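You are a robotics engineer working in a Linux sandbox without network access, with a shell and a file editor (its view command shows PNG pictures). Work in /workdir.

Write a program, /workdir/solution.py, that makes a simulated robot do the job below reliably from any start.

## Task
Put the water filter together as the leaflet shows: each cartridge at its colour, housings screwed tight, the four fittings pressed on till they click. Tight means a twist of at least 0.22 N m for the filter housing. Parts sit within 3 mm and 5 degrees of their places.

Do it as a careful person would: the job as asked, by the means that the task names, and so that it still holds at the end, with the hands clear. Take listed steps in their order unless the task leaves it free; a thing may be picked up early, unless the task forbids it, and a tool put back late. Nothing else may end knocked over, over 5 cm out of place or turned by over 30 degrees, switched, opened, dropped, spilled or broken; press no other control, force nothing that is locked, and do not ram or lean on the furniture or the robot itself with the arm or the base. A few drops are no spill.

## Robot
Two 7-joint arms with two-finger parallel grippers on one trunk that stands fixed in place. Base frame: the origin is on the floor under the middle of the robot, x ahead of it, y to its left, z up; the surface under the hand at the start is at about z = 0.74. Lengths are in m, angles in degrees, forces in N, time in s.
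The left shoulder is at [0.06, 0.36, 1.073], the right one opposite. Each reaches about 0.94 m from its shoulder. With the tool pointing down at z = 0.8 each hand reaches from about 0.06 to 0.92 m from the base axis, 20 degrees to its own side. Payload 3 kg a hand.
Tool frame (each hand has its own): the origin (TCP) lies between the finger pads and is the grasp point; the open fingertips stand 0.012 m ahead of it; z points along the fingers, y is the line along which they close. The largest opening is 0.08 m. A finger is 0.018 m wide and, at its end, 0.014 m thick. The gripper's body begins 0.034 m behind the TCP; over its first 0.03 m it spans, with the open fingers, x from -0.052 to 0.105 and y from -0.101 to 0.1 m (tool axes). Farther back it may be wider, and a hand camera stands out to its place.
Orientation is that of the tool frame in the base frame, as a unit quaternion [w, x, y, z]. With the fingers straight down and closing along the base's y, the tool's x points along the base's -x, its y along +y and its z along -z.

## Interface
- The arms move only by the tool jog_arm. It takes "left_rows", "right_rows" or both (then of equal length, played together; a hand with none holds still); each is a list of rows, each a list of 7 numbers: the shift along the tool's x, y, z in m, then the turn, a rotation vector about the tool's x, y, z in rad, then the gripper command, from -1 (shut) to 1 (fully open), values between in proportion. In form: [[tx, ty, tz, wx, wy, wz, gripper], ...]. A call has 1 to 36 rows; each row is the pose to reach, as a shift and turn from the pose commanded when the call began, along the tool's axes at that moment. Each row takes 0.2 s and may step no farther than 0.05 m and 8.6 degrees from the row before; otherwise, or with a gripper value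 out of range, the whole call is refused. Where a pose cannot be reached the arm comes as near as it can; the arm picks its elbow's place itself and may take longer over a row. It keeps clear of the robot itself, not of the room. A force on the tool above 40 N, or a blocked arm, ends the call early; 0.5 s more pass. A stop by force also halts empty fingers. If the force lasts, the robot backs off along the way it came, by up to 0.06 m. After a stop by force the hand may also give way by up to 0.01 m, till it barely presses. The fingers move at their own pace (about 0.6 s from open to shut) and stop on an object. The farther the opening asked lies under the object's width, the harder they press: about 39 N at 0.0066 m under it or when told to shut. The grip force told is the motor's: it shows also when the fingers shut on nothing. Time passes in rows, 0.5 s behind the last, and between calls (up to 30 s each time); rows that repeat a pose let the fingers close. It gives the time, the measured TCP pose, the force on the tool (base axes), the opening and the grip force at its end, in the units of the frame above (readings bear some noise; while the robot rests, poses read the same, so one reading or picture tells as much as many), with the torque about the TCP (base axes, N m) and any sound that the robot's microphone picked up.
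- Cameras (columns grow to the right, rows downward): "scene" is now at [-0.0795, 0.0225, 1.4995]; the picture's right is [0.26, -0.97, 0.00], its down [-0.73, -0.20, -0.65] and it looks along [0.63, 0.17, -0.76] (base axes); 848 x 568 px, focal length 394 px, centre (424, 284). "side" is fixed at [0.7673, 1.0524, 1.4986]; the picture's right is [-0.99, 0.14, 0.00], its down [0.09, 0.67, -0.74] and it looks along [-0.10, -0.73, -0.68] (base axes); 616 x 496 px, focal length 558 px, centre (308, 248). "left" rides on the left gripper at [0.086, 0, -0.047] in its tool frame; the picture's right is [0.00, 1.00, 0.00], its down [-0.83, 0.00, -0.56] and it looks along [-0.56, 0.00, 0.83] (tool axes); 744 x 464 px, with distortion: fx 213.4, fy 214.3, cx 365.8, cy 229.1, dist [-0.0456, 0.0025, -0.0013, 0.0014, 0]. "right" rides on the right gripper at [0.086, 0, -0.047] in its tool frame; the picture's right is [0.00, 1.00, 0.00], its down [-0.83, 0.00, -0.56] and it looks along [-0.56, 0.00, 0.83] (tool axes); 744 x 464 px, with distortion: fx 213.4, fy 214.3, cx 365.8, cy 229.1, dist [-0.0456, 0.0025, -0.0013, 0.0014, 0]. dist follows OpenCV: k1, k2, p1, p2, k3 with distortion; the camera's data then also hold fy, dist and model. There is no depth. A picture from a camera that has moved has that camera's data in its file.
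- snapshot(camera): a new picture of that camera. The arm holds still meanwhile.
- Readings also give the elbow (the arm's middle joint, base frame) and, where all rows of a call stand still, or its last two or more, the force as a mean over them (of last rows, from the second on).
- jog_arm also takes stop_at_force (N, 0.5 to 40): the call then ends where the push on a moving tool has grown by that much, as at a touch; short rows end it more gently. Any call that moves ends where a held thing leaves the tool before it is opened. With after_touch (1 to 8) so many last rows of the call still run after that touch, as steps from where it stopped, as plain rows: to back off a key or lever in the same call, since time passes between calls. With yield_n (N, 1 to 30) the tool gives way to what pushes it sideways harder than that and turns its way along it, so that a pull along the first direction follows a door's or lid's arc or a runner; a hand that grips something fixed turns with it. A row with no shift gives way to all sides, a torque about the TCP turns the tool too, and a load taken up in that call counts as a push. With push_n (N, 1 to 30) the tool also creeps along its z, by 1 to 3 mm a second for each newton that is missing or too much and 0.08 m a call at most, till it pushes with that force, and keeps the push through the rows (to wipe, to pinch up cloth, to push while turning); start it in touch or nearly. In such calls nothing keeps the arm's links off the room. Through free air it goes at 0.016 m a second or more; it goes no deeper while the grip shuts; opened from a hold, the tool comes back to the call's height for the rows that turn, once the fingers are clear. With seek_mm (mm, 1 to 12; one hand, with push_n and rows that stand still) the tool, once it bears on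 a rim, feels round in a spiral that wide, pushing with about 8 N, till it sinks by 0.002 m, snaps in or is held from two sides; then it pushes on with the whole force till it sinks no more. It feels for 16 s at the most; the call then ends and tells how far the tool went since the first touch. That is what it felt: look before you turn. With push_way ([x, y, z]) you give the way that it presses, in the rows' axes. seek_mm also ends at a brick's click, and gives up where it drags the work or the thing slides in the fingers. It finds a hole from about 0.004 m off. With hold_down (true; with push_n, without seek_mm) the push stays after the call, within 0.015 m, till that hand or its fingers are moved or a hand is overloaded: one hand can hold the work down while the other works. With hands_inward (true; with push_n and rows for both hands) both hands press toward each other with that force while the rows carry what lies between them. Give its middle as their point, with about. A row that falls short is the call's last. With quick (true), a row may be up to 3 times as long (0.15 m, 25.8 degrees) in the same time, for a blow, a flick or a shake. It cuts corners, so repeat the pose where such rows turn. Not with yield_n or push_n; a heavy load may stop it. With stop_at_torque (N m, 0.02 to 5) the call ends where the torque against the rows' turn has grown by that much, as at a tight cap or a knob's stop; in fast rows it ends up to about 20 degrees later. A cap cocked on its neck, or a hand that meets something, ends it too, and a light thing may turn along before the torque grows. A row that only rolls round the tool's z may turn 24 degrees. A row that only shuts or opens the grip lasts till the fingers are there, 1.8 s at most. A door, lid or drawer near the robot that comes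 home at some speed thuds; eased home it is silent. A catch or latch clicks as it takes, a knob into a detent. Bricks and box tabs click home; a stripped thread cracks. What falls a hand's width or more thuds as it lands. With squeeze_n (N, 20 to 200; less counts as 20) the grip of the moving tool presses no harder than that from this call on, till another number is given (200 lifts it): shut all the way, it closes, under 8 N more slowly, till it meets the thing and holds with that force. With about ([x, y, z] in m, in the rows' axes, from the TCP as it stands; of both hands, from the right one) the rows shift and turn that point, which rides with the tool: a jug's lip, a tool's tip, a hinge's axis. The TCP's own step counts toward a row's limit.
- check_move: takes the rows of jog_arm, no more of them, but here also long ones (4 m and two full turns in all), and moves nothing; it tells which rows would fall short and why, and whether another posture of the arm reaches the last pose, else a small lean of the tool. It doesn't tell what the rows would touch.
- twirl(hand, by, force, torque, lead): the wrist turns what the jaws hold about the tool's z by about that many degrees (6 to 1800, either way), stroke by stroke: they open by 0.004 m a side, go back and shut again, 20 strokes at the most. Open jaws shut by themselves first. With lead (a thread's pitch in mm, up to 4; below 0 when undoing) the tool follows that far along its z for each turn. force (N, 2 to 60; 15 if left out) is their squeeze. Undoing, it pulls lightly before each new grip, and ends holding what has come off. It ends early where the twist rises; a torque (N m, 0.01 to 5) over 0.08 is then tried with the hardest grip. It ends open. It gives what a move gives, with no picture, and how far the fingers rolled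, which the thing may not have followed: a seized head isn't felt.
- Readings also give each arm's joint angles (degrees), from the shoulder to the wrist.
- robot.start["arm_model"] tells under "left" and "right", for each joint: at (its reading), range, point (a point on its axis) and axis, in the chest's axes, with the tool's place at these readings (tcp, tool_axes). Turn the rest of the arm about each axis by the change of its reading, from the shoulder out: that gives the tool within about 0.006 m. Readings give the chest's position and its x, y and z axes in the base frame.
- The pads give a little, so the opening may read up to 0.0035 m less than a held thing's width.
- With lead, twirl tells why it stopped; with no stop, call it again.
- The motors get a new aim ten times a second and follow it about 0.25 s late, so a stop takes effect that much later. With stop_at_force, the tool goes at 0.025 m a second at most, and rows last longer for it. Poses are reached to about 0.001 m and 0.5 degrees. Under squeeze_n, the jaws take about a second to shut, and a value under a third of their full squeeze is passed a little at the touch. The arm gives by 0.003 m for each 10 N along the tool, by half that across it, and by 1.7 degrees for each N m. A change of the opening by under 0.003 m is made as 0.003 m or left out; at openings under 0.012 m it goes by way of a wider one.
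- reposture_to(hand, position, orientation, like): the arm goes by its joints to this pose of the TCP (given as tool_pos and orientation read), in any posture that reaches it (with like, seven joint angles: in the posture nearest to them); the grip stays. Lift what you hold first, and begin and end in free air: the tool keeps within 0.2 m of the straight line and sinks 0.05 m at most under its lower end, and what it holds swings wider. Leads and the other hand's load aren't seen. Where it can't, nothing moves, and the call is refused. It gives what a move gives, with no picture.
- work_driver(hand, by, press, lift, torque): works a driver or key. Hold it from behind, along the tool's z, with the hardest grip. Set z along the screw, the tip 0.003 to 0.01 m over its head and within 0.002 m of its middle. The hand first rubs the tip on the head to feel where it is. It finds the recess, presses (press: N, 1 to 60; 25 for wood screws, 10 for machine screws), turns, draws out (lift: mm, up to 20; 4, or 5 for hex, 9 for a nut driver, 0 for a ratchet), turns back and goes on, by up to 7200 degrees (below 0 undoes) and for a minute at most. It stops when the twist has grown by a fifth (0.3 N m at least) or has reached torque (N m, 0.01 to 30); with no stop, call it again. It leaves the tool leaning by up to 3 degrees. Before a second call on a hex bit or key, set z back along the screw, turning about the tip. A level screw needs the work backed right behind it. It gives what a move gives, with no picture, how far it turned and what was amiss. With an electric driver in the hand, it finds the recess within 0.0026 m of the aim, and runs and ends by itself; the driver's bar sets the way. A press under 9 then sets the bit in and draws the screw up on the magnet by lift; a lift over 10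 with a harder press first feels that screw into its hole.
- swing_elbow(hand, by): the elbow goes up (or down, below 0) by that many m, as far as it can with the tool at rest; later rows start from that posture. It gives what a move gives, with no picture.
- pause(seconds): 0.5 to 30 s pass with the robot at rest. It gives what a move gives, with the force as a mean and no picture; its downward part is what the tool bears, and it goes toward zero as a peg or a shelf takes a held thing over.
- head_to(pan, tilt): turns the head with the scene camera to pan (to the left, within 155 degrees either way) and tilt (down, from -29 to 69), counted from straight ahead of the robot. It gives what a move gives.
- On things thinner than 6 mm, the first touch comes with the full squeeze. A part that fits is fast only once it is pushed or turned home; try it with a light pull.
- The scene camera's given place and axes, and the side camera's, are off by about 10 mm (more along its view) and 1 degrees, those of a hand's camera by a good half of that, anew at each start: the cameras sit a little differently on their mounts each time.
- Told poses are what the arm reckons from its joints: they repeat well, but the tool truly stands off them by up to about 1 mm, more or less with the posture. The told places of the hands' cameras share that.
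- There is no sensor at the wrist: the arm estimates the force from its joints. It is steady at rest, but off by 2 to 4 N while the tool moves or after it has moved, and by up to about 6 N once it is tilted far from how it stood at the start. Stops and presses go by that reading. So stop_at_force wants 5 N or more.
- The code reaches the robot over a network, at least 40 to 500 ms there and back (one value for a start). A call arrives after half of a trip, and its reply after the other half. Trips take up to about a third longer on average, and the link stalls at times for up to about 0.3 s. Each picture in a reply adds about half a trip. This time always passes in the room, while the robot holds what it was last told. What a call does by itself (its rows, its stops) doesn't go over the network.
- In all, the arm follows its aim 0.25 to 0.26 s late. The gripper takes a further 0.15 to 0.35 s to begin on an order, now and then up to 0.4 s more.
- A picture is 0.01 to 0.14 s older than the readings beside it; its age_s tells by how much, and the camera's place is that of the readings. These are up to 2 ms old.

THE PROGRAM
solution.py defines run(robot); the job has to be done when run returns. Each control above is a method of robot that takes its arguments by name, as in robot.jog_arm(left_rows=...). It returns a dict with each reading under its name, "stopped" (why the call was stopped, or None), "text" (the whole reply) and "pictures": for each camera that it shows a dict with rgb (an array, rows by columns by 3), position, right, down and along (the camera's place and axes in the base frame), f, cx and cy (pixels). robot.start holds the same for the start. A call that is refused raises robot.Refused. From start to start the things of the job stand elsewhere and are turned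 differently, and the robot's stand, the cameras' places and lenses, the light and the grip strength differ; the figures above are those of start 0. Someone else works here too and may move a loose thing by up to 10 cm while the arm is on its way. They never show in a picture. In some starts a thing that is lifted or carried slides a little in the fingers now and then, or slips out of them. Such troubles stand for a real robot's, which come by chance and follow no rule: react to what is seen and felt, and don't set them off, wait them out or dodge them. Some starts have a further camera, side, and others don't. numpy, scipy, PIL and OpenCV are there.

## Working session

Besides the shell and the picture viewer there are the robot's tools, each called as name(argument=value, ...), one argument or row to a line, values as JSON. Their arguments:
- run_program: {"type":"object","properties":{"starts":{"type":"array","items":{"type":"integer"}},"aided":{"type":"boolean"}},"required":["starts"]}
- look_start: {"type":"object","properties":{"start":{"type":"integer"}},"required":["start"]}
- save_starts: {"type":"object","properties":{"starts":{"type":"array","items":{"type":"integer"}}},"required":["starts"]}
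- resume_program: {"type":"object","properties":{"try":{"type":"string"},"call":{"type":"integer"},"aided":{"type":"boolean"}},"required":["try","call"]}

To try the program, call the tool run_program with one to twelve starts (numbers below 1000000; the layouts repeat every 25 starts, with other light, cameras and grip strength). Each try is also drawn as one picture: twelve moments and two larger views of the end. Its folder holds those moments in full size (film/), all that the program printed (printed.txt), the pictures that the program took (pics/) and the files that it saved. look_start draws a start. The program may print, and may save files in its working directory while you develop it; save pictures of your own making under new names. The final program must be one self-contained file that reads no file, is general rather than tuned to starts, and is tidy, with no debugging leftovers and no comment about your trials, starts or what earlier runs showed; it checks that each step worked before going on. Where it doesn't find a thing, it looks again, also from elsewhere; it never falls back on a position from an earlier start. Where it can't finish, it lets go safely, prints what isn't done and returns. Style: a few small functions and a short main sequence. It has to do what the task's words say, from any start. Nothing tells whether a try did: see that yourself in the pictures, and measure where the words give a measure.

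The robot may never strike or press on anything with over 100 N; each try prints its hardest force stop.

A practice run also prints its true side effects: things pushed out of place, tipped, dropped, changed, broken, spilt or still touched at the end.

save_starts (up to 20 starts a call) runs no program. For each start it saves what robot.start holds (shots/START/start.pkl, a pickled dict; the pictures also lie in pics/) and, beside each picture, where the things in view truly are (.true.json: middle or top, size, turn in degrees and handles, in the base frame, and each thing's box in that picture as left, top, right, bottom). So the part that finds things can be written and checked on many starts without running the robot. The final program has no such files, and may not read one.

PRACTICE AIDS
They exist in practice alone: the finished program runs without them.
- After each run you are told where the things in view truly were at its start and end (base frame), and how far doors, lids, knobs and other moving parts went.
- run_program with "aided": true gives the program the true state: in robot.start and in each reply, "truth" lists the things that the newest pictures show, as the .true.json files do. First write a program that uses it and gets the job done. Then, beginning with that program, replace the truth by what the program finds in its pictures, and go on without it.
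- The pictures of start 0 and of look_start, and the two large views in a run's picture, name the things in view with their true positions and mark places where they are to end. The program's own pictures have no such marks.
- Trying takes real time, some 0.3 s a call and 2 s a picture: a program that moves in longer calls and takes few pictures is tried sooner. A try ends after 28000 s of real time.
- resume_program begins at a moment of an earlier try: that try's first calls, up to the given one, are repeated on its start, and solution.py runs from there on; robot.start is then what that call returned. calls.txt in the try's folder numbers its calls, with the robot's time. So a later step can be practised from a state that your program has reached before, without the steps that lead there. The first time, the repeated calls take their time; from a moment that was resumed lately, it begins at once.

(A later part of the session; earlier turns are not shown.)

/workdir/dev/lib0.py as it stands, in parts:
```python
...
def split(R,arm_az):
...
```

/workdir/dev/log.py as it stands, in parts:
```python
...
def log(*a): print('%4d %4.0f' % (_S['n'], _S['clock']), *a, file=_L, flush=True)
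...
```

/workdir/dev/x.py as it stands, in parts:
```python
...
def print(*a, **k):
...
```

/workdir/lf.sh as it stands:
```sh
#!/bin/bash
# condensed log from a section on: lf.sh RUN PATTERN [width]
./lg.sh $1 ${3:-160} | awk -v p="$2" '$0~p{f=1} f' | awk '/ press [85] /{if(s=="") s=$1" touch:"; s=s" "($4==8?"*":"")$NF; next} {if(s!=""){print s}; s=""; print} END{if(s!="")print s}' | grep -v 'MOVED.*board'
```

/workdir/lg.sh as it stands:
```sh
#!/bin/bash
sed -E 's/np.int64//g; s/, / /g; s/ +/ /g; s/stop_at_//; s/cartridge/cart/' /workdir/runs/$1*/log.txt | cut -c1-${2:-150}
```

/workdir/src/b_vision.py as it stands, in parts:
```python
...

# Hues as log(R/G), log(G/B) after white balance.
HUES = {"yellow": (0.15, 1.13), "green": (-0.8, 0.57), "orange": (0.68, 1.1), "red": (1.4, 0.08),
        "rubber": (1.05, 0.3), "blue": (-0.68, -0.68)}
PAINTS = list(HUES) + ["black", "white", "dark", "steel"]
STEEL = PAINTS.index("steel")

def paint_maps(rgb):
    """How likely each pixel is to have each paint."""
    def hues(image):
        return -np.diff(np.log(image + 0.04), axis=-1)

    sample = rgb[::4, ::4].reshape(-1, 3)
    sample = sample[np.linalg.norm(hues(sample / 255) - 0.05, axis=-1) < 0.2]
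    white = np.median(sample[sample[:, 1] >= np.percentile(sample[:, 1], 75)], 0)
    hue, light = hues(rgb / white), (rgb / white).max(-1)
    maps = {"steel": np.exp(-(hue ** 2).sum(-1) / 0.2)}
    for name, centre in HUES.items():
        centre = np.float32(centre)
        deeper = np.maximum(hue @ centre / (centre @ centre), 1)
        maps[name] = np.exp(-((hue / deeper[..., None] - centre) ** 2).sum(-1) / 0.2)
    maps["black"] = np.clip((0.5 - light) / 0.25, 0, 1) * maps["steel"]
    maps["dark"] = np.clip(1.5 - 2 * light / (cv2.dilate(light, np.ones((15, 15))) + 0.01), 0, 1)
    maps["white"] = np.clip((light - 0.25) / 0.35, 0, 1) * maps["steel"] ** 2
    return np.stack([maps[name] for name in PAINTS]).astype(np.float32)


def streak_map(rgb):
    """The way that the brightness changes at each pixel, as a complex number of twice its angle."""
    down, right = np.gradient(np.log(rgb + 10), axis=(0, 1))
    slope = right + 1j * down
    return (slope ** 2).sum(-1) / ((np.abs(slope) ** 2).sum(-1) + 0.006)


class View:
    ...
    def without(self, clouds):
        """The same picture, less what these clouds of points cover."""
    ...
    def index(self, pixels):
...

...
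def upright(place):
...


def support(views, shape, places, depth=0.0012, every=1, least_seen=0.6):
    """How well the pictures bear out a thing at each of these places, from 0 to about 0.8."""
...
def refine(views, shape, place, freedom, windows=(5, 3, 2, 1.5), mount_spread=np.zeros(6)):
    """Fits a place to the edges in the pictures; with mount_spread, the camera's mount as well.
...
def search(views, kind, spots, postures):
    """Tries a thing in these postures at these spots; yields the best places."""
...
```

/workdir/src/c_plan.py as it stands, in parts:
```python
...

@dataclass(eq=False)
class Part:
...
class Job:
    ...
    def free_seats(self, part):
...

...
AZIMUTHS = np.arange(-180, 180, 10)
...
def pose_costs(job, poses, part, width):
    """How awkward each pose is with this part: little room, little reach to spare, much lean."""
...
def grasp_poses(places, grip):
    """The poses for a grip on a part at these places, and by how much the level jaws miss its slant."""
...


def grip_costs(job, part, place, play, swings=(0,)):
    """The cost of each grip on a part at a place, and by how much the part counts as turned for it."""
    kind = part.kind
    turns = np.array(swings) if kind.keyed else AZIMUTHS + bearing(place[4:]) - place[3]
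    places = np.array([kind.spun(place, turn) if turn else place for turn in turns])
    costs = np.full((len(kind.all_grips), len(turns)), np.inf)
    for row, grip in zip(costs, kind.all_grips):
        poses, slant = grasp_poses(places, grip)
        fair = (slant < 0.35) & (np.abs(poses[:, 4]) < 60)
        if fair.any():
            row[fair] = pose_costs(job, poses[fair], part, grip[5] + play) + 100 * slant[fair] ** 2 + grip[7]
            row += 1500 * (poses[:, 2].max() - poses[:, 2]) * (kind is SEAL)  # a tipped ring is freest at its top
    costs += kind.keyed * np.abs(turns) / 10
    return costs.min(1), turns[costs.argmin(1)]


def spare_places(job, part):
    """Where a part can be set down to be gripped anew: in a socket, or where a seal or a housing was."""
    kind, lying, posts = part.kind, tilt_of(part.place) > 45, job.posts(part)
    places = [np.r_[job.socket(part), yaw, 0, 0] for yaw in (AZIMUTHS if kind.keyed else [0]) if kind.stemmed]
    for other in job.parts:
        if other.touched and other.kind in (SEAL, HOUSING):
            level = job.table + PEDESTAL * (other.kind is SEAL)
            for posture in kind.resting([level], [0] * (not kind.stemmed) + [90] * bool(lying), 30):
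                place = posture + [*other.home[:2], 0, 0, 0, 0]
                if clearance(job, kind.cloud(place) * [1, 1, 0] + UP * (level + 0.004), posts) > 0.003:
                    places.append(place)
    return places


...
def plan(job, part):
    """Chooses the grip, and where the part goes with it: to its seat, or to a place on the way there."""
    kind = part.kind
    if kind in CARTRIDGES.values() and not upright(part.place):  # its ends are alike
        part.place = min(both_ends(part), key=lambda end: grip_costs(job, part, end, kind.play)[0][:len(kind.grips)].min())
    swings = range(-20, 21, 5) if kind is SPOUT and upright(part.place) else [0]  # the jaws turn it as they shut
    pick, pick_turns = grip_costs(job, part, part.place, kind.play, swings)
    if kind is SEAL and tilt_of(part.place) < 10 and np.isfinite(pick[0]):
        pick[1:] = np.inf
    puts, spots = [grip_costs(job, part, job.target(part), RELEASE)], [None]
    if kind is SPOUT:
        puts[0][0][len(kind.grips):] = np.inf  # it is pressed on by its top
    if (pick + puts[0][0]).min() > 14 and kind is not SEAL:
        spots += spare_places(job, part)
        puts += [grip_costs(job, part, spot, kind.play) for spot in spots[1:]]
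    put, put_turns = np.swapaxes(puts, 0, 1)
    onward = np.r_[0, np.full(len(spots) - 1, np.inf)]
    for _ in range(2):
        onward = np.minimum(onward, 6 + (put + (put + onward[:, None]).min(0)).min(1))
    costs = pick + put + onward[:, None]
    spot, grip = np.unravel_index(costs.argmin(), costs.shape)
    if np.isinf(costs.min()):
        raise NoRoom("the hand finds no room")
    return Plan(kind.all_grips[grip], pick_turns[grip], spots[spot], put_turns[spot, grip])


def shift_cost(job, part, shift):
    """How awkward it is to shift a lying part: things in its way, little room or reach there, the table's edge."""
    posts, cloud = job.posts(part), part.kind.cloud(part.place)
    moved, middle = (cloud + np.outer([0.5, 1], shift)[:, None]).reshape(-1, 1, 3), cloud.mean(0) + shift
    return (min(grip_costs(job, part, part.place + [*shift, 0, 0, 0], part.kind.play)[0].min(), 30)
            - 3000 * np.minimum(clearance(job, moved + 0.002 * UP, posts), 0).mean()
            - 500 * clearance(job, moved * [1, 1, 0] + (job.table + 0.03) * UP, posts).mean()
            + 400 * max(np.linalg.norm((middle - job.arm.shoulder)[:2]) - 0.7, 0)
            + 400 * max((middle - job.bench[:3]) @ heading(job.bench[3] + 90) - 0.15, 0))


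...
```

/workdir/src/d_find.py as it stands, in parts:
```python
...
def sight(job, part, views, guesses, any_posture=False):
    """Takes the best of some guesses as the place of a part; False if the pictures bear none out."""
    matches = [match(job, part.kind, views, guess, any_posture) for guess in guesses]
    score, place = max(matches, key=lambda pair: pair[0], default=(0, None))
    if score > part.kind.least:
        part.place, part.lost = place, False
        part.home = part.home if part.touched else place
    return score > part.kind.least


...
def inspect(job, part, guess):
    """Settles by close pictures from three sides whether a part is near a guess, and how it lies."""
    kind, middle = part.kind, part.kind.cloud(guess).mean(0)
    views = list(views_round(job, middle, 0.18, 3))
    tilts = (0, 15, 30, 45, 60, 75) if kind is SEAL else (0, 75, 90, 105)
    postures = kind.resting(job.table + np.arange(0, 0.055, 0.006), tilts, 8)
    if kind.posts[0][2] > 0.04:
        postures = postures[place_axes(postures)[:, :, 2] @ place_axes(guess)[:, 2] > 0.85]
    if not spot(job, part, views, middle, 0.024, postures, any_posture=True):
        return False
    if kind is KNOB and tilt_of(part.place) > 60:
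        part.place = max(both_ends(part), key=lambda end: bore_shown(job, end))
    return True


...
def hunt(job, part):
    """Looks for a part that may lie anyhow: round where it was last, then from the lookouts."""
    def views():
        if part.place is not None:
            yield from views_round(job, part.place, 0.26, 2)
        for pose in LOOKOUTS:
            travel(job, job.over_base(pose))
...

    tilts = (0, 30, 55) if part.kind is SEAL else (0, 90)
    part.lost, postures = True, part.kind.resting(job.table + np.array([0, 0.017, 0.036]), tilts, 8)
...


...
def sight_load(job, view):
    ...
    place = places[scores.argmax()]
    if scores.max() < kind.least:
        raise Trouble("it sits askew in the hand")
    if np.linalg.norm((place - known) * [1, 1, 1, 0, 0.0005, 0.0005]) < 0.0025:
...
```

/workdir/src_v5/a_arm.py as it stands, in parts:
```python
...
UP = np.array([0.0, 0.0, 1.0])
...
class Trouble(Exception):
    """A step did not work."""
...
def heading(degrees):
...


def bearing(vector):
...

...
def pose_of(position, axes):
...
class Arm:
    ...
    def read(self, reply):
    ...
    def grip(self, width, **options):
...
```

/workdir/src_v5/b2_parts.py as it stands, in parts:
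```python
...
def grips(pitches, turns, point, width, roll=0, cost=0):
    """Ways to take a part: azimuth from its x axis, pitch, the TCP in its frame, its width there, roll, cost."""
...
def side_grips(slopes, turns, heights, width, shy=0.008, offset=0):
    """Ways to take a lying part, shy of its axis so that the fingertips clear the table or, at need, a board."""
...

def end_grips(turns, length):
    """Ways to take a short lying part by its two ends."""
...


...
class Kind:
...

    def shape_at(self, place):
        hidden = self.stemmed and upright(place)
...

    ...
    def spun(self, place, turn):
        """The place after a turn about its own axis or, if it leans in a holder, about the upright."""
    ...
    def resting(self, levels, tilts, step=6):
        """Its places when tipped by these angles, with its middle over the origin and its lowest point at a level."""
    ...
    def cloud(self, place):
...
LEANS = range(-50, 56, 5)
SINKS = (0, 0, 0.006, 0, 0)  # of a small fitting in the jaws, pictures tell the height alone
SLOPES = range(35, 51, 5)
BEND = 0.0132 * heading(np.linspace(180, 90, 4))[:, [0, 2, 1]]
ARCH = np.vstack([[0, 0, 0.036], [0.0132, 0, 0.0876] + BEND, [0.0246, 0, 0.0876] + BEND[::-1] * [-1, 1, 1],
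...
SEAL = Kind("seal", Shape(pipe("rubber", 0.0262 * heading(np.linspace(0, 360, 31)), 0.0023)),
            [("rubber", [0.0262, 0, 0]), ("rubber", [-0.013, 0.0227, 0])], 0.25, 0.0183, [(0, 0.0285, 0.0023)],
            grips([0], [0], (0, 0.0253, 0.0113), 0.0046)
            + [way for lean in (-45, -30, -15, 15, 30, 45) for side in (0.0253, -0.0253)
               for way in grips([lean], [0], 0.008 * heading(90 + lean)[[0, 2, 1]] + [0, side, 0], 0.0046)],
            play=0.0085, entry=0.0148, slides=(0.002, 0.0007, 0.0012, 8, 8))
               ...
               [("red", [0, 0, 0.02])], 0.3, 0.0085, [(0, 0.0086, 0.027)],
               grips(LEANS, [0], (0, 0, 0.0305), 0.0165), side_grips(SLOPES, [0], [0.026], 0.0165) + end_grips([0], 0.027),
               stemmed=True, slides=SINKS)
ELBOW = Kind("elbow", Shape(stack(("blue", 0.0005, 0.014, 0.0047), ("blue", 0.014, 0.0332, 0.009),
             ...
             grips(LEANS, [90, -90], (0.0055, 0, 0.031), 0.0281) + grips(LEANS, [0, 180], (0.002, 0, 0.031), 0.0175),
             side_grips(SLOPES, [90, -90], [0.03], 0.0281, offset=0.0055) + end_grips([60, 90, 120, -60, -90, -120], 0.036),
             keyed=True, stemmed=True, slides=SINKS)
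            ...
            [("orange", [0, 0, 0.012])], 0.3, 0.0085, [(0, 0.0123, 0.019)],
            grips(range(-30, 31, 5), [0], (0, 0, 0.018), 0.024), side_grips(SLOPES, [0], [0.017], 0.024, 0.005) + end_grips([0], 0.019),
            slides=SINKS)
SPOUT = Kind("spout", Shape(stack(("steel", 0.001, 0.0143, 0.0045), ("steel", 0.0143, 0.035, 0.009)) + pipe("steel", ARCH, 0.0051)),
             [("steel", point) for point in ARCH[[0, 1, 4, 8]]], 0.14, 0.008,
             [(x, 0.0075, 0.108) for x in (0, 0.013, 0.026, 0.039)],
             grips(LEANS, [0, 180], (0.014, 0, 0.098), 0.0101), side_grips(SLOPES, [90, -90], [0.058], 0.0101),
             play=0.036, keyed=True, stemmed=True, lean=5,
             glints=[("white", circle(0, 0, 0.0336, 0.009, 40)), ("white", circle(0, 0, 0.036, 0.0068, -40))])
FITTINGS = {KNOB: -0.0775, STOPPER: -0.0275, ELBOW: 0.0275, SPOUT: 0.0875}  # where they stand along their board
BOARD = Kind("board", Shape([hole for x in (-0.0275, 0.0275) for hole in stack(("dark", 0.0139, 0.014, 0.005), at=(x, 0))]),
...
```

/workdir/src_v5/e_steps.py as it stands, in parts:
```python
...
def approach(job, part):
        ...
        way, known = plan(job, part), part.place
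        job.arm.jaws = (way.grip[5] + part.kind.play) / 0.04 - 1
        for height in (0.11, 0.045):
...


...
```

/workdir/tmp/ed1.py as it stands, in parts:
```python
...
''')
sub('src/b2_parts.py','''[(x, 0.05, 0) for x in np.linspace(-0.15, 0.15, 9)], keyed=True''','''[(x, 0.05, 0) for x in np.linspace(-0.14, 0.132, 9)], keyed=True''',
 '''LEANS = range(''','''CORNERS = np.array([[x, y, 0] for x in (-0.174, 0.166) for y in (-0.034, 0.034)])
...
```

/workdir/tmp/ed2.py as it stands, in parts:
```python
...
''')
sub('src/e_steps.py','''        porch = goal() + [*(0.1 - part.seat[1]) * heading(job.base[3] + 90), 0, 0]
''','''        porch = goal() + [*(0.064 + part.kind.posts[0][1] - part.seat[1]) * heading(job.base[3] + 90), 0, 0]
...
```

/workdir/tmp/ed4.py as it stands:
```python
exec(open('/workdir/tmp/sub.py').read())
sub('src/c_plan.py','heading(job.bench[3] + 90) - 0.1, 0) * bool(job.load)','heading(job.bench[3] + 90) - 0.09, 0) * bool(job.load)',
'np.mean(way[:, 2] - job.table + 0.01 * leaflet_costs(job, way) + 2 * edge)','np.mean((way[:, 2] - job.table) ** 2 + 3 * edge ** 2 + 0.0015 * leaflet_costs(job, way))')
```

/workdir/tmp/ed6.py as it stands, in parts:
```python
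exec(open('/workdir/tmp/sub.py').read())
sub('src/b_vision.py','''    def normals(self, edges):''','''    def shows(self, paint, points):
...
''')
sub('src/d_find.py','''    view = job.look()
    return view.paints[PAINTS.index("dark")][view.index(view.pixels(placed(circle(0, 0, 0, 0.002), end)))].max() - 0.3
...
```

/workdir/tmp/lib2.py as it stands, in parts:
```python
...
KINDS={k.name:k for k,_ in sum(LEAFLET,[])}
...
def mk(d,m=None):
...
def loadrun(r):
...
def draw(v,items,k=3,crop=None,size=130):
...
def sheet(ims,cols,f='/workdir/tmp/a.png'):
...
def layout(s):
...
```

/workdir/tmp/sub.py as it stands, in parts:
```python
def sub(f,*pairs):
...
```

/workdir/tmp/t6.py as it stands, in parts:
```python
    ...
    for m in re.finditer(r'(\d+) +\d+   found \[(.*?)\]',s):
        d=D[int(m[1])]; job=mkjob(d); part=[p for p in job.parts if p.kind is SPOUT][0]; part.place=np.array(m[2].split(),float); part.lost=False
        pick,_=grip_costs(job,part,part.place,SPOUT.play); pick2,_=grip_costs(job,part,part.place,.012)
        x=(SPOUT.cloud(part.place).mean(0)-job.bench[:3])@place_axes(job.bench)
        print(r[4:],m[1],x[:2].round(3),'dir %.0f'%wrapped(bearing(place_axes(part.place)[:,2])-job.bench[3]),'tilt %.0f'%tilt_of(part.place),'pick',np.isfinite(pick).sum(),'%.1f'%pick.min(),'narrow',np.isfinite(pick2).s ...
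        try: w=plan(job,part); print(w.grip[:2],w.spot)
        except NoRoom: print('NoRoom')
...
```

```bash
cd /workdir && python - <<'E'
import glob,re,numpy as np,collections
R=collections.defaultdict(list)
for f in sorted(glob.glob('runs/05[01]*/log.txt'))+sorted(glob.glob('runs/04[4-9]*/log.txt')):
    L=open(f).read().splitlines()
    for i,l in enumerate(L):
        m=re.search(r'sight (.*?) ok \[.*?\] \[([-\d., ]+)\] err \[(.*?)\]',l)
        if m and m[2].count(',')==2 and any('found' in x for x in L[i+1:i+4]):
            e=np.linalg.norm(np.array(m[3].split(','),float)); R[m[1].split()[-1]].append((np.median(np.array(m[2].split(','),float)),e))
for k,v in R.items(): print(k,'true',sorted(round(float(a),2) for a,e in v if e<12)[:10],'false',sorted((round(float(a),2),int(e)) for a,e in v if e>=12))
E
for r in 87 88 94; do ./lg.sh 051_start$r 150 | grep -E -B4 "TROUBLE" | grep -v "MOVED\|^--\| base " | cut -c1-135| sed "s/^/$r/" | head -24; done
```

```text
cartridge true [0.28, 0.34, 0.46, 0.49, 0.52, 0.55, 0.57, 0.57, 0.58, 0.58] false []
knob true [0.33, 0.36, 0.37, 0.37, 0.38, 0.39, 0.46, 0.47, 0.52, 0.57] false []
seal true [0.51, 0.56, 0.57, 0.65] false []
stopper true [0.3, 0.4, 0.45, 0.56, 0.57, 0.59, 0.59, 0.6, 0.6, 0.6] false [(0.41, 411), (0.43, 414), (0.43, 415), (0.48, 413), (0.49, 407)]
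elbow true [0.26, 0.27, 0.28, 0.31, 0.33, 0.34, 0.34, 0.35, 0.36, 0.37] false []
spout true [0.36, 0.38, 0.39, 0.39, 0.39, 0.41, 0.42, 0.42, 0.43, 0.43] false [(0.14, 514), (0.15, 402), (0.15, 536), (0.16, 858), (0.16, 914), (0.16, 927), (0.16, 1021), (0.17, 46), (0.17, 875), (0.17, 913), (0.17, 915), (0.17, 928), (0.17, 960), (0.17, 1018), (0.18, 176), (0.18, 336), (0.18, 852), (0.18, 920), (0.19, 796), (0.19, 812), (0.2, 284), (0.2, 359), (0.21, 805), (0.21, 870), (0.23, 797), (0.23, 914), (0.25, 820), (0.26, 819), (0.26, 820), (0.32, 16), (0.34, 16)]
housing true [0.22, 0.23, 0.29, 0.31, 0.35, 0.39, 0.41, 0.41, 0.43] false []
87 537 995 load ok ([0.35] 'err [0.1 0.2 0.9] tilt 0') 0.024 
87 539 999 DROPPED at [0.498 0.206 0.82]
87 539 999 TROUBLE <run_path>.Trouble: emulated: left the tool
87 577 1064 sight knob NO [0.4984 0.2054 0.7750 45 -0 0] [0.24] err [-0.6 0.4 -0.5] tilt 0
87 582 1073 taken 0.0238 0.0238 dz 0.1
87 586 1078 load ok ([0.53] 'err [0.1 0.3 0.3] tilt 1') 0.0238 
87 589 1081 TROUBLE <run_path>.Trouble: it sits askew in the hand
88 235 431 taken 0.0547 0.0547 dz -0.0
88 239 438 load ok ([0.37] 'err [-0.4 0.2 -0.0] tilt 0') 0.0547 
88 242 445 DROPPED at [0.624 0.237 0.986]
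88 242 445 TROUBLE <run_path>.Trouble: emulated: left the tool
88 656 1266 sight knob ok [0.6644 0.5242 0.7485 0 0 0] [0.8] err [-0.6 1.2 -0.0] tilt 0
88 661 1276 taken 0.0237 0.0237 dz -0.1
88 663 1285 !! {} ['heard: thud'] [0.491 0.249 0.87] [-1.6 1.0 -1.3] 0.0356
88 664 1286 DROPPED at [0.491 0.249 0.87]
88 664 1286 TROUBLE <run_path>.Trouble: emulated: left the tool
94 424 730 sight stopper ok [0.7619 0.5519 0.7485 0 0 0] [0.44] err [0.9 -0.1 -0.0] tilt 0
94 426 732 sight stopper ok [0.7599 0.5525 0.7485 0 0 0] [0.58] err [-1.1 0.5 -0.0] tilt 0
94 431 740 taken 0.0168 0.0168 dz -0.1
94 434 745 DROPPED at [0.746 0.491 0.805]
94 434 745 TROUBLE <run_path>.Trouble: emulated: left the tool
94 542 951 plan [90.0 20.0 0.006 0.0 0.031 0.028 0.0 0.0] pick [30.0 20.0] False swing 0 1s
94 547 961 sight elbow ok [0.7601 0.5509 0.7480 -60 0 0] [0.27] err [-0.1 -0.9 0.0] yaw 1.0 tilt 0
94 549 962 sight elbow ok [0.7602 0.5515 0.7480 -60 0 0] [0.18] err [-0.0 -0.3 0.0] yaw 0.8 tilt 0
94 554 970 taken 0.0282 0.0282 dz 0.4
94 559 980 TROUBLE <run_path>.Trouble: it sits askew in the hand
94 583 1024 plan [90.0 20.0 0.006 0.0 0.031 0.028 0.0 0.0] pick [29.0 20.0] False swing 0 1s
94 586 1033 sight elbow ok [0.7604 0.5514 0.7475 300 0 0] [0.31] err [0.2 -0.3 -0.5] yaw 1.4 tilt 0
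94 588 1035 sight elbow ok [0.7605 0.5519 0.7475 300 0 0] [0.21] err [0.3 0.2 -0.5] yaw 1.5 tilt 0
94 593 1043 taken 0.0282 0.0282 dz 0.3
94 598 1053 TROUBLE <run_path>.Trouble: it sits askew in the hand
94 678 1195 sight knob ok [0.7257 0.5145 0.7485 0 0 0] [0.75] err [-0.3 0.5 -0.0] tilt 0
94 683 1203 taken 0.0238 0.0238 dz 0.1
94 686 1215 !! {} ['heard: thud'] [0.456 0.225 0.87] [-0.7 -2.4 1.0] 0.0358
94 687 1216 DROPPED at [0.456 0.225 0.87]
94 687 1216 TROUBLE <run_path>.Trouble: emulated: left the tool
94 745 1304 sight board ok [0.7779 0.5718 0.7480 48 0 0] [0.66] 
94 745 1304 spout True False [0.8363 0.6370 0.7480 138 -3 -4] [0.36] err [0.7 -0.8 0.4] yaw -0.3 tilt 6
94 750 1312 taken 0.0102 0.0102 dz -0.5
94 753 1319 DROPPED at [0.61 0.382 0.877]
```

```bash
cd /workdir && ./lf.sh 051_start94 '===== elbow' 150 | head -52 | grep -v MOVED | cut -c1-130; cat > tmp/t7.py <<'E'
exec(open('/workdir/tmp/lib2.py').read())
ims=[]
for a in sys.argv[1:]:
    r,n=a.split(':'); D=loadrun(r); d=D[min(D,key=lambda k:abs(k-int(n)))]; v=mk(d); k=KINDS[d['part']]; p=d['load'] if d['load'] is not None else d['place']
    v=v.without(v.fingers); print(a,d['n'],support([v],k.shape,p,least_seen=.4),pose_of(*d['tool']))
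    ims.append(draw(v,[(k.shape,p)],3,k.cloud(p).mean(0),150))
sheet(ims,4)
E
python tmp/t7.py 051_start94:559 051_start94:598 051_start94:549 051_start87:589
```

```text
 477 813 ===== elbow [0.158 -0.0223 0 90] [49.0 47.0 23.0]
 477 813 plan [-90.0 15.0 0.006 0.0 0.031 0.028 0.0 0.0] pick [48.0 15.0] [0.7599 0.5517 0.7480 -60 0 0] swing 0 15s
 482 836 sight elbow ok [0.7969 0.5922 0.7480 136 0 0] [0.18] err [0.0 -0.9 0.0] yaw -2.5 tilt 0
 484 838 sight elbow NO [0.7969 0.5922 0.7480 136 0 0] [0.12] err [0.0 -0.9 0.0] yaw -2.5 tilt 0
 484 838 sight elbow ok [0.8015 0.5997 0.7480 176 0 0] [0.17] err [3.0 3.1 0.0] yaw 37.8 tilt 0
 484 838 SURVEY
 494 855 sight knob ok [0.7257 0.5143 0.7485 0 0 0] [0.58 0.49 0.57] err [-1.3 -0.7 -0.0] tilt 0
 506 872 HUNT elbow
 518 895 sight elbow ok [0.7972 0.5928 0.7475 138 0 0] [0.22 0.26 0.27] err [0.1 -0.5 -0.5] yaw -0.1 tilt 0
 518 895 found [0.7972 0.5928 0.7475 138 0 0] 6s
 518 895 plan [-90.0 15.0 0.006 0.0 0.031 0.028 0.0 0.0] pick [48.0 15.0] [0.7601 0.5522 0.7480 -60 0 0] swing 0 14s
 521 914 sight elbow ok [0.7973 0.5932 0.7475 136 0 0] [0.22] err [0.3 0.1 -0.5] yaw -1.8 tilt 0
 523 916 sight elbow ok [0.7975 0.5940 0.7475 139 0 0] [0.21] err [0.4 0.6 -0.5] yaw 1.1 tilt 0
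 528 924 taken 0.0282 0.0282 dz 0.5
 533 935 sight board ok [0.7786 0.5718 0.7480 48 0 0] [0.94] 
 533 935 load ok ([0.14] 'err [-0.1 -0.9 -0.5] yaw 1.1 tilt 0') 0.0282 
535 touch: *12.2 -0.5 *-0.5
 540 948 felt at [1.5 0.0]
 542 951 plan [90.0 20.0 0.006 0.0 0.031 0.028 0.0 0.0] pick [30.0 20.0] False swing 0 1s
 547 961 sight elbow ok [0.7601 0.5509 0.7480 -60 0 0] [0.27] err [-0.1 -0.9 0.0] yaw 1.0 tilt 0
 549 962 sight elbow ok [0.7602 0.5515 0.7480 -60 0 0] [0.18] err [-0.0 -0.3 0.0] yaw 0.8 tilt 0
 554 970 taken 0.0282 0.0282 dz 0.4
 559 980 TROUBLE <run_path>.Trouble: it sits askew in the hand
565 touch: *-0.2
 571 1004 base ok [0.6259 0.2791 0.774 42.9814] [0.33] err [-0.1 -0.6 0.0] yaw -0.0 tilt 0
 571 1004 HUNT elbow
 583 1024 sight elbow ok [0.7606 0.5511 0.7475 299 0 0] [0.27 0.23 0.34] err [0.3 -0.7 -0.5] yaw 0.4 tilt 0
 583 1024 found [0.7606 0.5511 0.7475 299 0 0] 5s
 583 1024 plan [90.0 20.0 0.006 0.0 0.031 0.028 0.0 0.0] pick [29.0 20.0] False swing 0 1s
 586 1033 sight elbow ok [0.7604 0.5514 0.7475 300 0 0] [0.31] err [0.2 -0.3 -0.5] yaw 1.4 tilt 0
 588 1035 sight elbow ok [0.7605 0.5519 0.7475 300 0 0] [0.21] err [0.3 0.2 -0.5] yaw 1.5 tilt 0
 593 1043 taken 0.0282 0.0282 dz 0.3
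 598 1053 TROUBLE <run_path>.Trouble: it sits askew in the hand
604 touch: *12.0 13.1 0.1 *-0.0
 612 1081 felt at [-1.5 0.0]
 618 1089 base ok [0.626 0.2794 0.774 43.0211] [0.32] err [0.1 -0.3 0.0] yaw 0.0 tilt 0
 618 1089 HUNT elbow
 630 1109 sight elbow ok [0.7595 0.5505 0.7475 300 0 0] [0.31 0.29 0.35] err [0.2 -1.2 -0.5] yaw 0.6 tilt 0
 630 1109 found [0.7595 0.5505 0.7475 300 0 0] 5s
 630 1109 plan [90.0 20.0 0.006 0.0 0.031 0.028 0.0 0.0] pick [30.0 20.0] False swing 0 1s
 633 1118 sight elbow ok [0.7597 0.5511 0.7475 301 0 0] [0.26] err [0.5 -0.6 -0.5] yaw 2.2 tilt 0
 635 1120 sight elbow NO [0.7597 0.5511 0.7475 301 0 0] [0.11] err [0.5 -0.6 -0.5] yaw 2.2 tilt 0
 635 1120 HUNT elbow
 648 1142 sight elbow ok [0.7600 0.5507 0.7475 299 0 0] [0.24 0.28 0.36] err [0.6 -1.2 -0.5] yaw -0.3 tilt 0
 648 1142 found [0.7600 0.5507 0.7475 299 0 0] 5s
 648 1142 plan [90.0 20.0 0.006 0.0 0.031 0.028 0.0 0.0] pick [29.0 20.0] False swing 0 1s
 651 1151 sight elbow ok [0.7596 0.5509 0.7475 301 0 0] [0.31] err [0.4 -0.8 -0.5] yaw 1.8 tilt 0
 653 1152 sight elbow ok [0.7598 0.5520 0.7475 299 0 0] [0.23] err [0.5 0.2 -0.5] yaw 0.3 tilt 0
 658 1161 taken 0.0282 0.0282 dz 0.1
 663 1170 load ok ([0.08] 'err [-0.5 -0.1 -0.9] yaw 0.0 tilt 0') 0.0282 
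 663 1170 base ok [0.626 0.2794 0.774 43.0211] [0.11] err [0.1 -0.3 0.0] yaw 0.0 tilt 0
051_start94:559 559 [0.0433] [   0.6879    0.4438    0.8081 -136.9977   19.7318]
051_start94:598 598 [0.0475] [   0.6877    0.4434    0.8084 -137.3343   20.0684]
051_start94:549 549 [0.1636] [ 0.7622  0.5458  0.8235 30.0437 19.9555]
051_start87:589 589 [0.1631] [  0.4981   0.2058   0.82   -99.9752 -24.9986]
```

View /workdir/tmp/a.png

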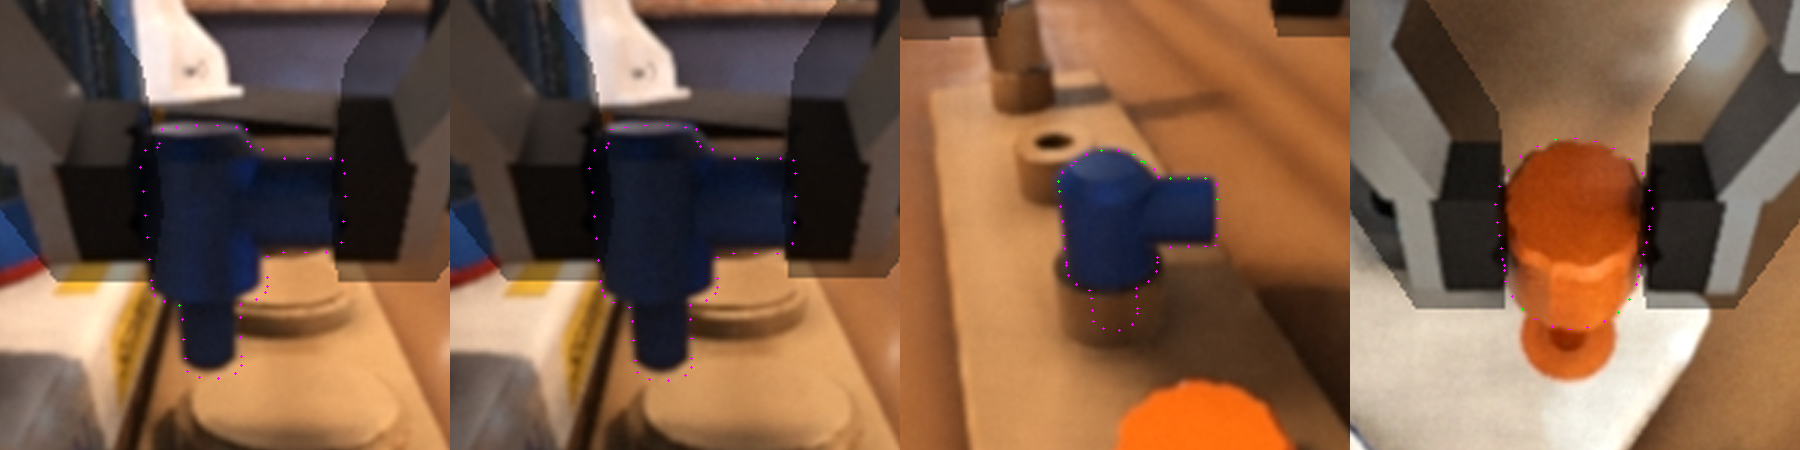

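```bash
cd /workdir && cat > tmp/t8.py <<'E'
exec(open('/workdir/tmp/lib2.py').read())
import inspect as I, collections
src=open('/workdir/src/b_vision.py').read(); i=src.index('def paint_maps'); j=src.index('def streak_map'); S=src[i:j]
V=[]
for f in sorted(glob.glob('/workdir/runs/05[01]*/views.pkl'))+sorted(glob.glob('/workdir/runs/044*/views.pkl')):
    r=f.split('/')[-2]; D=loadrun(r)
    for name in sys.argv[1].split(','):
        ds=[d for d in D.values() if d['part']==name]
        held=[d for d in ds if d['load'] is not None][:3]
        free=[d for d in ds if d['load'] is None and d['place'] is not None and np.linalg.norm(d['tool'][0]-d['place'][:3])<.16][:2]
        V+=[(r,name,'held',d) for d in held]+[(r,name,'free',d) for d in free]
pickle.dump(V,open('/workdir/tmp/V.pkl','wb')); print(len(V))
E
python tmp/t8.py elbow,knob,stopper,housing; cat > tmp/t9.py <<'E'
exec(open('/workdir/tmp/lib2.py').read())
import collections
src=open('/workdir/src/b_vision.py').read(); i=src.index('def paint_maps'); j=src.index('def streak_map'); S=src[i:j]
V=pickle.load(open('/workdir/tmp/V.pkl','rb'))
for floor in map(float,sys.argv[1:]):
    exec(S.replace('(centre @ centre), 1)','(centre @ centre), %f)'%floor)); R=collections.defaultdict(list)
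    for r,name,how,d in V:
        v=mk(d); v=v.without(v.fingers) if name!='housing' or how=='free' else v; k=KINDS[name]
        if how=='held': s=support([v],k.shape,d['load'],least_seen=.4)[0]
        else: s=support([v],k.shape_at(d['place']),refine([v],k.shape_at(d['place']),d['place'],[.004,.004,0,8*k.keyed,0,0],(6,4,2,1.5,1.5)))[0]
        R[name,how].append(s)
    for k,x in R.items(): print(floor,k,len(x),np.round(sorted(x)[:6],2),np.round(np.percentile(x,[20,50]),2),flush=True)
E
(python tmp/t9.py 1 0.8 > tmp/o1.txt & python tmp/t9.py 0.65 > tmp/o2.txt; wait); cat tmp/o1.txt tmp/o2.txt | sort -k2,3 -s
```

```text
585
1.0 ('elbow', 'free') 64 [0.15 0.17 0.18 0.22 0.23 0.25] [0.31 0.4 ]
0.8 ('elbow', 'free') 64 [0.17 0.22 0.24 0.32 0.33 0.35] [0.4 0.5]
0.65 ('elbow', 'free') 64 [0.18 0.23 0.26 0.39 0.39 0.39] [0.43 0.53]
1.0 ('elbow', 'held') 94 [0.04 0.05 0.07 0.08 0.1  0.11] [0.15 0.23]
0.8 ('elbow', 'held') 94 [0.06 0.07 0.09 0.1  0.12 0.14] [0.2  0.29]
0.65 ('elbow', 'held') 94 [0.05 0.06 0.08 0.08 0.12 0.14] [0.23 0.32]
1.0 ('housing', 'free') 66 [-0.04 -0.01 -0.    0.    0.    0.  ] [0.12 0.24]
0.8 ('housing', 'free') 66 [-0.04 -0.   -0.    0.    0.    0.  ] [0.14 0.26]
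0.65 ('housing', 'free') 66 [-0.   -0.    0.    0.    0.01  0.04] [0.14 0.26]
1.0 ('housing', 'held') 99 [-0.    0.01  0.1   0.16  0.24  0.28] [0.32 0.34]
0.8 ('housing', 'held') 99 [-0.    0.01  0.14  0.19  0.27  0.28] [0.33 0.37]
0.65 ('housing', 'held') 99 [-0.01  0.01  0.16  0.2   0.26  0.27] [0.32 0.36]
1.0 ('knob', 'free') 62 [0.02 0.44 0.53 0.56 0.57 0.6 ] [0.69 0.76]
0.8 ('knob', 'free') 62 [0.04 0.59 0.6  0.63 0.63 0.64] [0.71 0.79]
0.65 ('knob', 'free') 62 [0.11 0.32 0.38 0.41 0.45 0.45] [0.49 0.59]
1.0 ('knob', 'held') 67 [0.14 0.16 0.16 0.17 0.22 0.23] [0.35 0.47]
0.8 ('knob', 'held') 67 [0.15 0.19 0.2  0.21 0.23 0.23] [0.38 0.53]
0.65 ('knob', 'held') 67 [0.08 0.12 0.19 0.21 0.27 0.27] [0.35 0.53]
1.0 ('stopper', 'free') 66 [0.33 0.35 0.38 0.41 0.41 0.42] [0.47 0.53]
0.8 ('stopper', 'free') 66 [0.37 0.43 0.43 0.45 0.45 0.46] [0.54 0.6 ]
0.65 ('stopper', 'free') 66 [0.39 0.43 0.44 0.44 0.46 0.47] [0.56 0.62]
1.0 ('stopper', 'held') 67 [0.17 0.19 0.23 0.36 0.36 0.38] [0.45 0.58]
0.8 ('stopper', 'held') 67 [0.25 0.31 0.36 0.37 0.44 0.45] [0.52 0.66]
0.65 ('stopper', 'held') 67 [0.27 0.34 0.37 0.42 0.46 0.48] [0.53 0.68]
```

```bash
cd /workdir && python - <<'E'
exec(open('tmp/sub.py').read())
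sub('src/b_vision.py',
('# Hues as log','PAINTS = '),
'''# Hues as log(R/G), log(G/B) after white balance, and the share of that which a washed-out paint still has.
HUES = {"yellow": (0.15, 1.13, 1), "green": (-0.8, 0.57, 0.85), "orange": (0.68, 1.1, 0.85), "red": (1.4, 0.08, 0.8),
        "rubber": (1.05, 0.3, 1), "blue": (-0.68, -0.68, 0.7)}
''',
'for name, centre in HUES.items():','for name, (*centre, palest) in HUES.items():',
'(centre @ centre), 1)','(centre @ centre), palest)')
sub('src/b2_parts.py',
('def end_grips(','@dataclass'),
'''def end_grips(turns, point, width):
    """Ways to take a lying part with the jaws closing along its axis."""
    return [way for turn in turns for roll in (90, -90)
            for way in grips([90], [turn], point - 0.008 * heading(turn), width, roll, 6)]


''',
'end_grips([0], 0.027)','end_grips([0], 0.0135 * UP, 0.027)',
'''side_grips(SLOPES, [90, -90], [0.03], 0.0281, offset=0.0055) + end_grips([60, 90, 120, -60, -90, -120], 0.036),''',
'''side_grips(SLOPES, [90, -90], [0.03], 0.0281, offset=0.0055) + end_grips(FLANKS, 0.018 * UP, 0.036),''',
'''grips(range(-30, 31, 5), [0], (0, 0, 0.018), 0.024), side_grips(SLOPES, [0], [0.017], 0.024, 0.005) + end_grips([0], 0.019),
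            slides=SINKS)''','''grips(range(-30, 31, 5), [0], (0, 0, 0.018), 0.024),
            side_grips(SLOPES, [0], [0.017], 0.024, 0.005) + end_grips([0], 0.0095 * UP, 0.019), slides=SINKS)''',
'''grips(LEANS, [0], (0, 0, 0.0305), 0.0165), side_grips(SLOPES, [0], [0.026], 0.0165) + end_grips([0], 0.0135 * UP, 0.027),
               stemmed=True, slides=SINKS)''','''grips(LEANS, [0], (0, 0, 0.0305), 0.0165),
               side_grips(SLOPES, [0], [0.026], 0.0165) + end_grips([0], 0.0135 * UP, 0.027), stemmed=True, slides=SINKS)''',
'SLOPES = range(35, 51, 5)\n','SLOPES, FLANKS = range(35, 51, 5), (60, 90, 120, -60, -90, -120)\n',
'''grips(LEANS, [0, 180], (0.014, 0, 0.098), 0.0101), side_grips(SLOPES, [90, -90], [0.058], 0.0101),
''','''grips(LEANS, [0, 180], (0.014, 0, 0.098), 0.0101),
             side_grips(SLOPES, [90, -90], [0.05, 0.066], 0.0101) + side_grips([], [90, -90], [0.025], 0.0175)
             + end_grips(FLANKS, np.array([0.0189, 0, 0.1008]), 0.0105),
''',
'''    def shape_at(self, place):''','''    def play_at(self, place):
        return self.play if upright(place) else min(self.play, 0.016)

    def shape_at(self, place):''')
sub('src/c_plan.py',
'def grip_costs(job, part, place, play, swings=(0,)):','def grip_costs(job, part, place, play=None, swings=(0,)):',
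'''    kind = part.kind
    turns = np.array(swings)''','''    kind, play = part.kind, play or part.kind.play_at(place)
    turns = np.array(swings)''',
'grip_costs(job, part, end, kind.play)','grip_costs(job, part, end)',
'grip_costs(job, part, part.place, kind.play, swings)','grip_costs(job, part, part.place, swings=swings)',
'grip_costs(job, part, spot, kind.play)','grip_costs(job, part, spot)',
'part.place + [*shift, 0, 0, 0], part.kind.play)','part.place + [*shift, 0, 0, 0])')
sub('src/e_steps.py','(way.grip[5] + part.kind.play)','(way.grip[5] + part.kind.play_at(known))')
sub('src/d_find.py',
'''    if score > part.kind.least:
        part.place, part.lost = place, False
        part.home = part.home if part.touched else place
    return score > part.kind.least
''','''    seen = score > (0.28 if any_posture and part.kind is SPOUT else part.kind.least)  # much else has streaks like steel
    if seen:
        part.place, part.lost = place, False
        part.home = part.home if part.touched else place
    return seen
''',
'tilts = (0, 15, 30, 45, 60, 75) if kind is SEAL else (0, 75, 90, 105)','tilts = {SEAL: (0, 15, 30, 45, 60, 75), SPOUT: (75, 90, 105)}.get(kind, (0, 75, 90, 105))',
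'tilts = (0, 30, 55) if part.kind is SEAL else (0, 90)','tilts = {SEAL: (0, 30, 55), SPOUT: (80, 90, 100)}.get(part.kind, (0, 90))',
'''    if scores.max() < kind.least:
        raise Trouble("it sits askew''','''    if scores.max() < kind.least and kind not in FITTINGS:  # the jaws hide most of a fitting
        raise Trouble("it sits askew''')
E
grep -n "\.play\b" src/*.py | grep -v "self.play(\|def play"; sed -i 's/pick,_=grip_costs(job,part,part.place,SPOUT.play); pick2,_=grip_costs(job,part,part.place,.012)/pick,_=grip_costs(job,part,part.place); t=time.time()/; s/,.narrow.,np.isfinite(pick2).sum(),.%.1f.%pick2.min()//; s/print(w.grip\[:2\],w.spot)/print(w.grip[[0,1,4,6]],w.spot.round(2),"%.0fs"%(time.time()-t))/' tmp/t6.py; sed -i 's/        d=D\[int(m\[1\])\]; job/        if tilt_of(np.array(m[2].split(),float))<30: continue\n        d=D[int(m[1])]; job/' tmp/t6.py; (python tmp/t6.py 051_start91 051_start94 051_start96 > tmp/o1.txt & python tmp/t6.py 051_start93 051_start95 051_start97 > tmp/o2.txt; wait); cat tmp/o1.txt tmp/o2.txt
```

```text
src/b2_parts.py:67:        return self.play if upright(place) else min(self.play, 0.016)
src/e_steps.py:181:    let_go(job, SEAL.play, 0.025)
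Still running in the background as job /tmp/bash_jobs.1000/fb3b8b8bb56c (pid 15324).
```

```bash
cd /workdir && sleep 60; cat tmp/o1.txt tmp/o2.txt; ps aux | grep t6.py | head -3; free -m
```

```text
start91 617 [0.031 0.134] dir 141 tilt 85 pick 3 12.9 [ 90.      90.       0.1008 -90.    ] [  0.42   0.2    0.75 150.    77.94 -45.  ] 40s
start91 673 [0.028 0.1  ] dir 172 tilt 81 pick 1 17.0 NoRoom
start91 696 [0.042 0.102] dir 172 tilt 89 pick 0 inf NoRoom
start91 719 [0.049 0.121] dir 169 tilt 90 pick 0 inf NoRoom
start91 742 [0.022 0.149] dir 175 tilt 89 pick 1 21.6 NoRoom
start94 869 [0.066 0.167] dir 127 tilt 103 pick 3 12.2 [270.    -90.      0.025   0.   ] [  0.38   0.21   0.75 150.    77.94 -45.  ] 49s
start94 892 [0.073 0.167] dir 117 tilt 90 pick 4 7.9 [ 90.      90.       0.1008 -90.    ] [  0.44   0.22   0.75 150.    77.94 -45.  ] 46s
start96 769 [-0.14   0.189] dir 134 tilt 90 pick 9 10.6 [90.     90.      0.1008 90.    ] [  0.53   0.33   0.76 -30.   -77.94  45.  ] 58s
start96 826 [-0.008  0.159] dir 13 tilt 90 pick 50 5.9 [90.    35.     0.066  0.   ] [  0.54   0.16   0.78 -60.     0.     0.  ] 56s
start93 753 [ 0.322 -0.069] dir 170 tilt 77 pick 0 inf NoRoom
start93 790 [0.286 0.221] dir 88 tilt 90 pick 6 13.5 [-90.      90.       0.1008  90.    ] [  0.56   0.44   0.76 420.    45.    77.94] 47s
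start93 837 [0.287 0.221] dir 88 tilt 90 pick 6 11.1 [-90.      90.       0.1008  90.    ] [  0.56   0.44   0.76 420.    45.    77.94] 48s
start93 869 [0.078 0.124] dir -11 tilt 90 pick 55 7.0 [-90.     45.      0.066   0.   ] [  0.81  -0.04   0.78 120.     0.     0.  ] 48s
start95 797 [-0.148 -0.026] dir -162 tilt 107 pick 38 22.4 [ 90.      90.       0.1008 -90.    ] [  0.53   0.37   0.76 180.    90.    -0.  ] 51s
start95 826 [-0.152 -0.019] dir -160 tilt 108 pick 38 25.1 [ 90.    110.      0.025   0.   ] [  0.6    0.48   0.76 210.    77.94  45.  ] 51s
start95 845 [-0.155 -0.025] dir -177 tilt 94 pick 26 46.3 [90.   50.    0.05  0.  ] [  0.74  -0.03   0.78 -50.     0.     0.  ] 52s
start95 913 [0.051 0.016] dir 127 tilt 75 pick 10 13.9 [-90.     50.      0.066   0.   ] [  0.74  -0.03   0.78 130.     0.     0.  ] 52s
start97 666 [ 0.252 -0.081] dir 173 tilt 79 pick 0 inf NoRoom
start97 690 [0.022 0.199] dir 120 tilt 90 pick 6 14.5 [90.     90.      0.1008 90.    ] [  0.59   0.39   0.76 -30.   -77.94  45.  ] 50s
start97 713 [0.015 0.176] dir 129 tilt 90 pick 4 11.4 [90.     90.      0.1008 90.    ] [  0.59   0.39   0.76 -30.   -77.94  45.  ] 49s
start97 736 [0.036 0.142] dir 124 tilt 90 pick 1 14.9 [270.    -90.      0.066   0.   ] [  0.63   0.37   0.76   0.   -90.     0.  ] 49s
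agent    15357  0.0  0.0   4320  2688 ?        S    22:25   0:00 grep t6.py
               total        used        free      shared  buff/cache   available
Mem:            3984         361        3602          13         273        3622
Swap:              0           0           0
```

```bash
cd /workdir && python - <<'E'
exec(open('tmp/sub.py').read())
old=open('src/c_plan.py').read(); open('tmp/old_gc.py','w').write(old[old.index('def grip_costs'):old.index('def spare_places')].replace('def grip_costs','def old_gc'))
sub('src/c_plan.py',
('    kind, play = part.kind, play or','    return costs.min(1), turns'),
'''    kind, play, ways = part.kind, play or part.kind.play_at(place), part.kind.all_grips
    turns = np.array(swings) if kind.keyed else AZIMUTHS + bearing(place[4:]) - place[3]
    places = np.array([kind.spun(place, turn) if turn else place for turn in turns])
    poses, slants = map(np.array, zip(*(grasp_poses(places, grip) for grip in ways)))
    costs = np.where((slants < 0.35) & (np.abs(poses[..., 4]) < 60), 100 * slants ** 2 + ways[:, 7:], np.inf)
    for width in set(ways[np.isfinite(costs).any(1), 5]):
        fair = np.isfinite(costs) & (ways[:, 5:6] == width)
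        costs[fair] += pose_costs(job, poses[fair], part, width + play)
    costs += kind.keyed * np.abs(turns) / 10
    costs += (kind is SEAL) * 1500 * (poses[..., 2].max(1, keepdims=True) - poses[..., 2])  # a tipped ring is freest on top
''')
E
python - <<'E'
exec(open('/workdir/tmp/lib2.py').read()); exec(open('/workdir/tmp/old_gc.py').read())
job=layout(3)
for p in job.parts[::2]:
    p.seat=job.free_seats(p)[0]
    for place in (p.place, p.kind.resting([.74],[90 if p.kind is not SEAL else 30],60)[1]+[.5,.4,0,0,0,0]):
        t=time.time(); a=old_gc(job,p,place); t1=time.time(); b=grip_costs(job,p,place); t2=time.time()
        print(p.kind.name,np.allclose(a[0],b[0]),np.allclose(a[1],b[1]),'%.2f %.2f'%(t1-t,t2-t1))
E
time python tmp/t6.py 051_start96; ./mk.sh dev/log.py; cat tmp/chk.py | head -20; python tmp/chk.py
```

```text
seal True True 0.36 0.48
seal True True 0.15 0.12
seal True True 0.30 0.31
seal True True 0.15 0.11
yellow cartridge True True 0.39 0.42
yellow cartridge True True 0.24 0.13
housing True True 0.16 0.14
housing True True 0.22 0.11
housing True True 0.10 0.09
housing True True 0.23 0.12
elbow True True 0.38 0.08
elbow True True 0.15 0.05
spout True True 0.24 0.05
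spout True True 0.22 0.06
start96 769 [-0.14   0.189] dir 134 tilt 90 pick 9 10.6 [90.     90.      0.1008 90.    ] [  0.53   0.33   0.76 -30.   -77.94  45.  ] 11s
start96 826 [-0.008  0.159] dir 13 tilt 90 pick 50 5.9 [90.    35.     0.066  0.   ] [  0.54   0.16   0.78 -60.     0.     0.  ] 11s
1715 solution.py
import ast,builtins,os
src=open('/workdir/solution.py').read(); t=ast.parse(src)
defs=set(dir(builtins))
for n in ast.walk(t):
    if isinstance(n,(ast.FunctionDef,ast.ClassDef)): defs.add(n.name)
    if isinstance(n,ast.arg): defs.add(n.arg)
    if isinstance(n,ast.Name) and isinstance(n.ctx,ast.Store): defs.add(n.id)
    if isinstance(n,ast.alias): defs.add((n.asname or n.name).split('.')[0])
    if isinstance(n,ast.ExceptHandler) and n.name: defs.add(n.name)
print('undefined',{n.id for n in ast.walk(t) if isinstance(n,ast.Name) and n.id not in defs})
os.chdir('/tmp'); exec(src)
undefined set()
real	0m23.180s
user	0m22.717s
sys	0m0.391s
```

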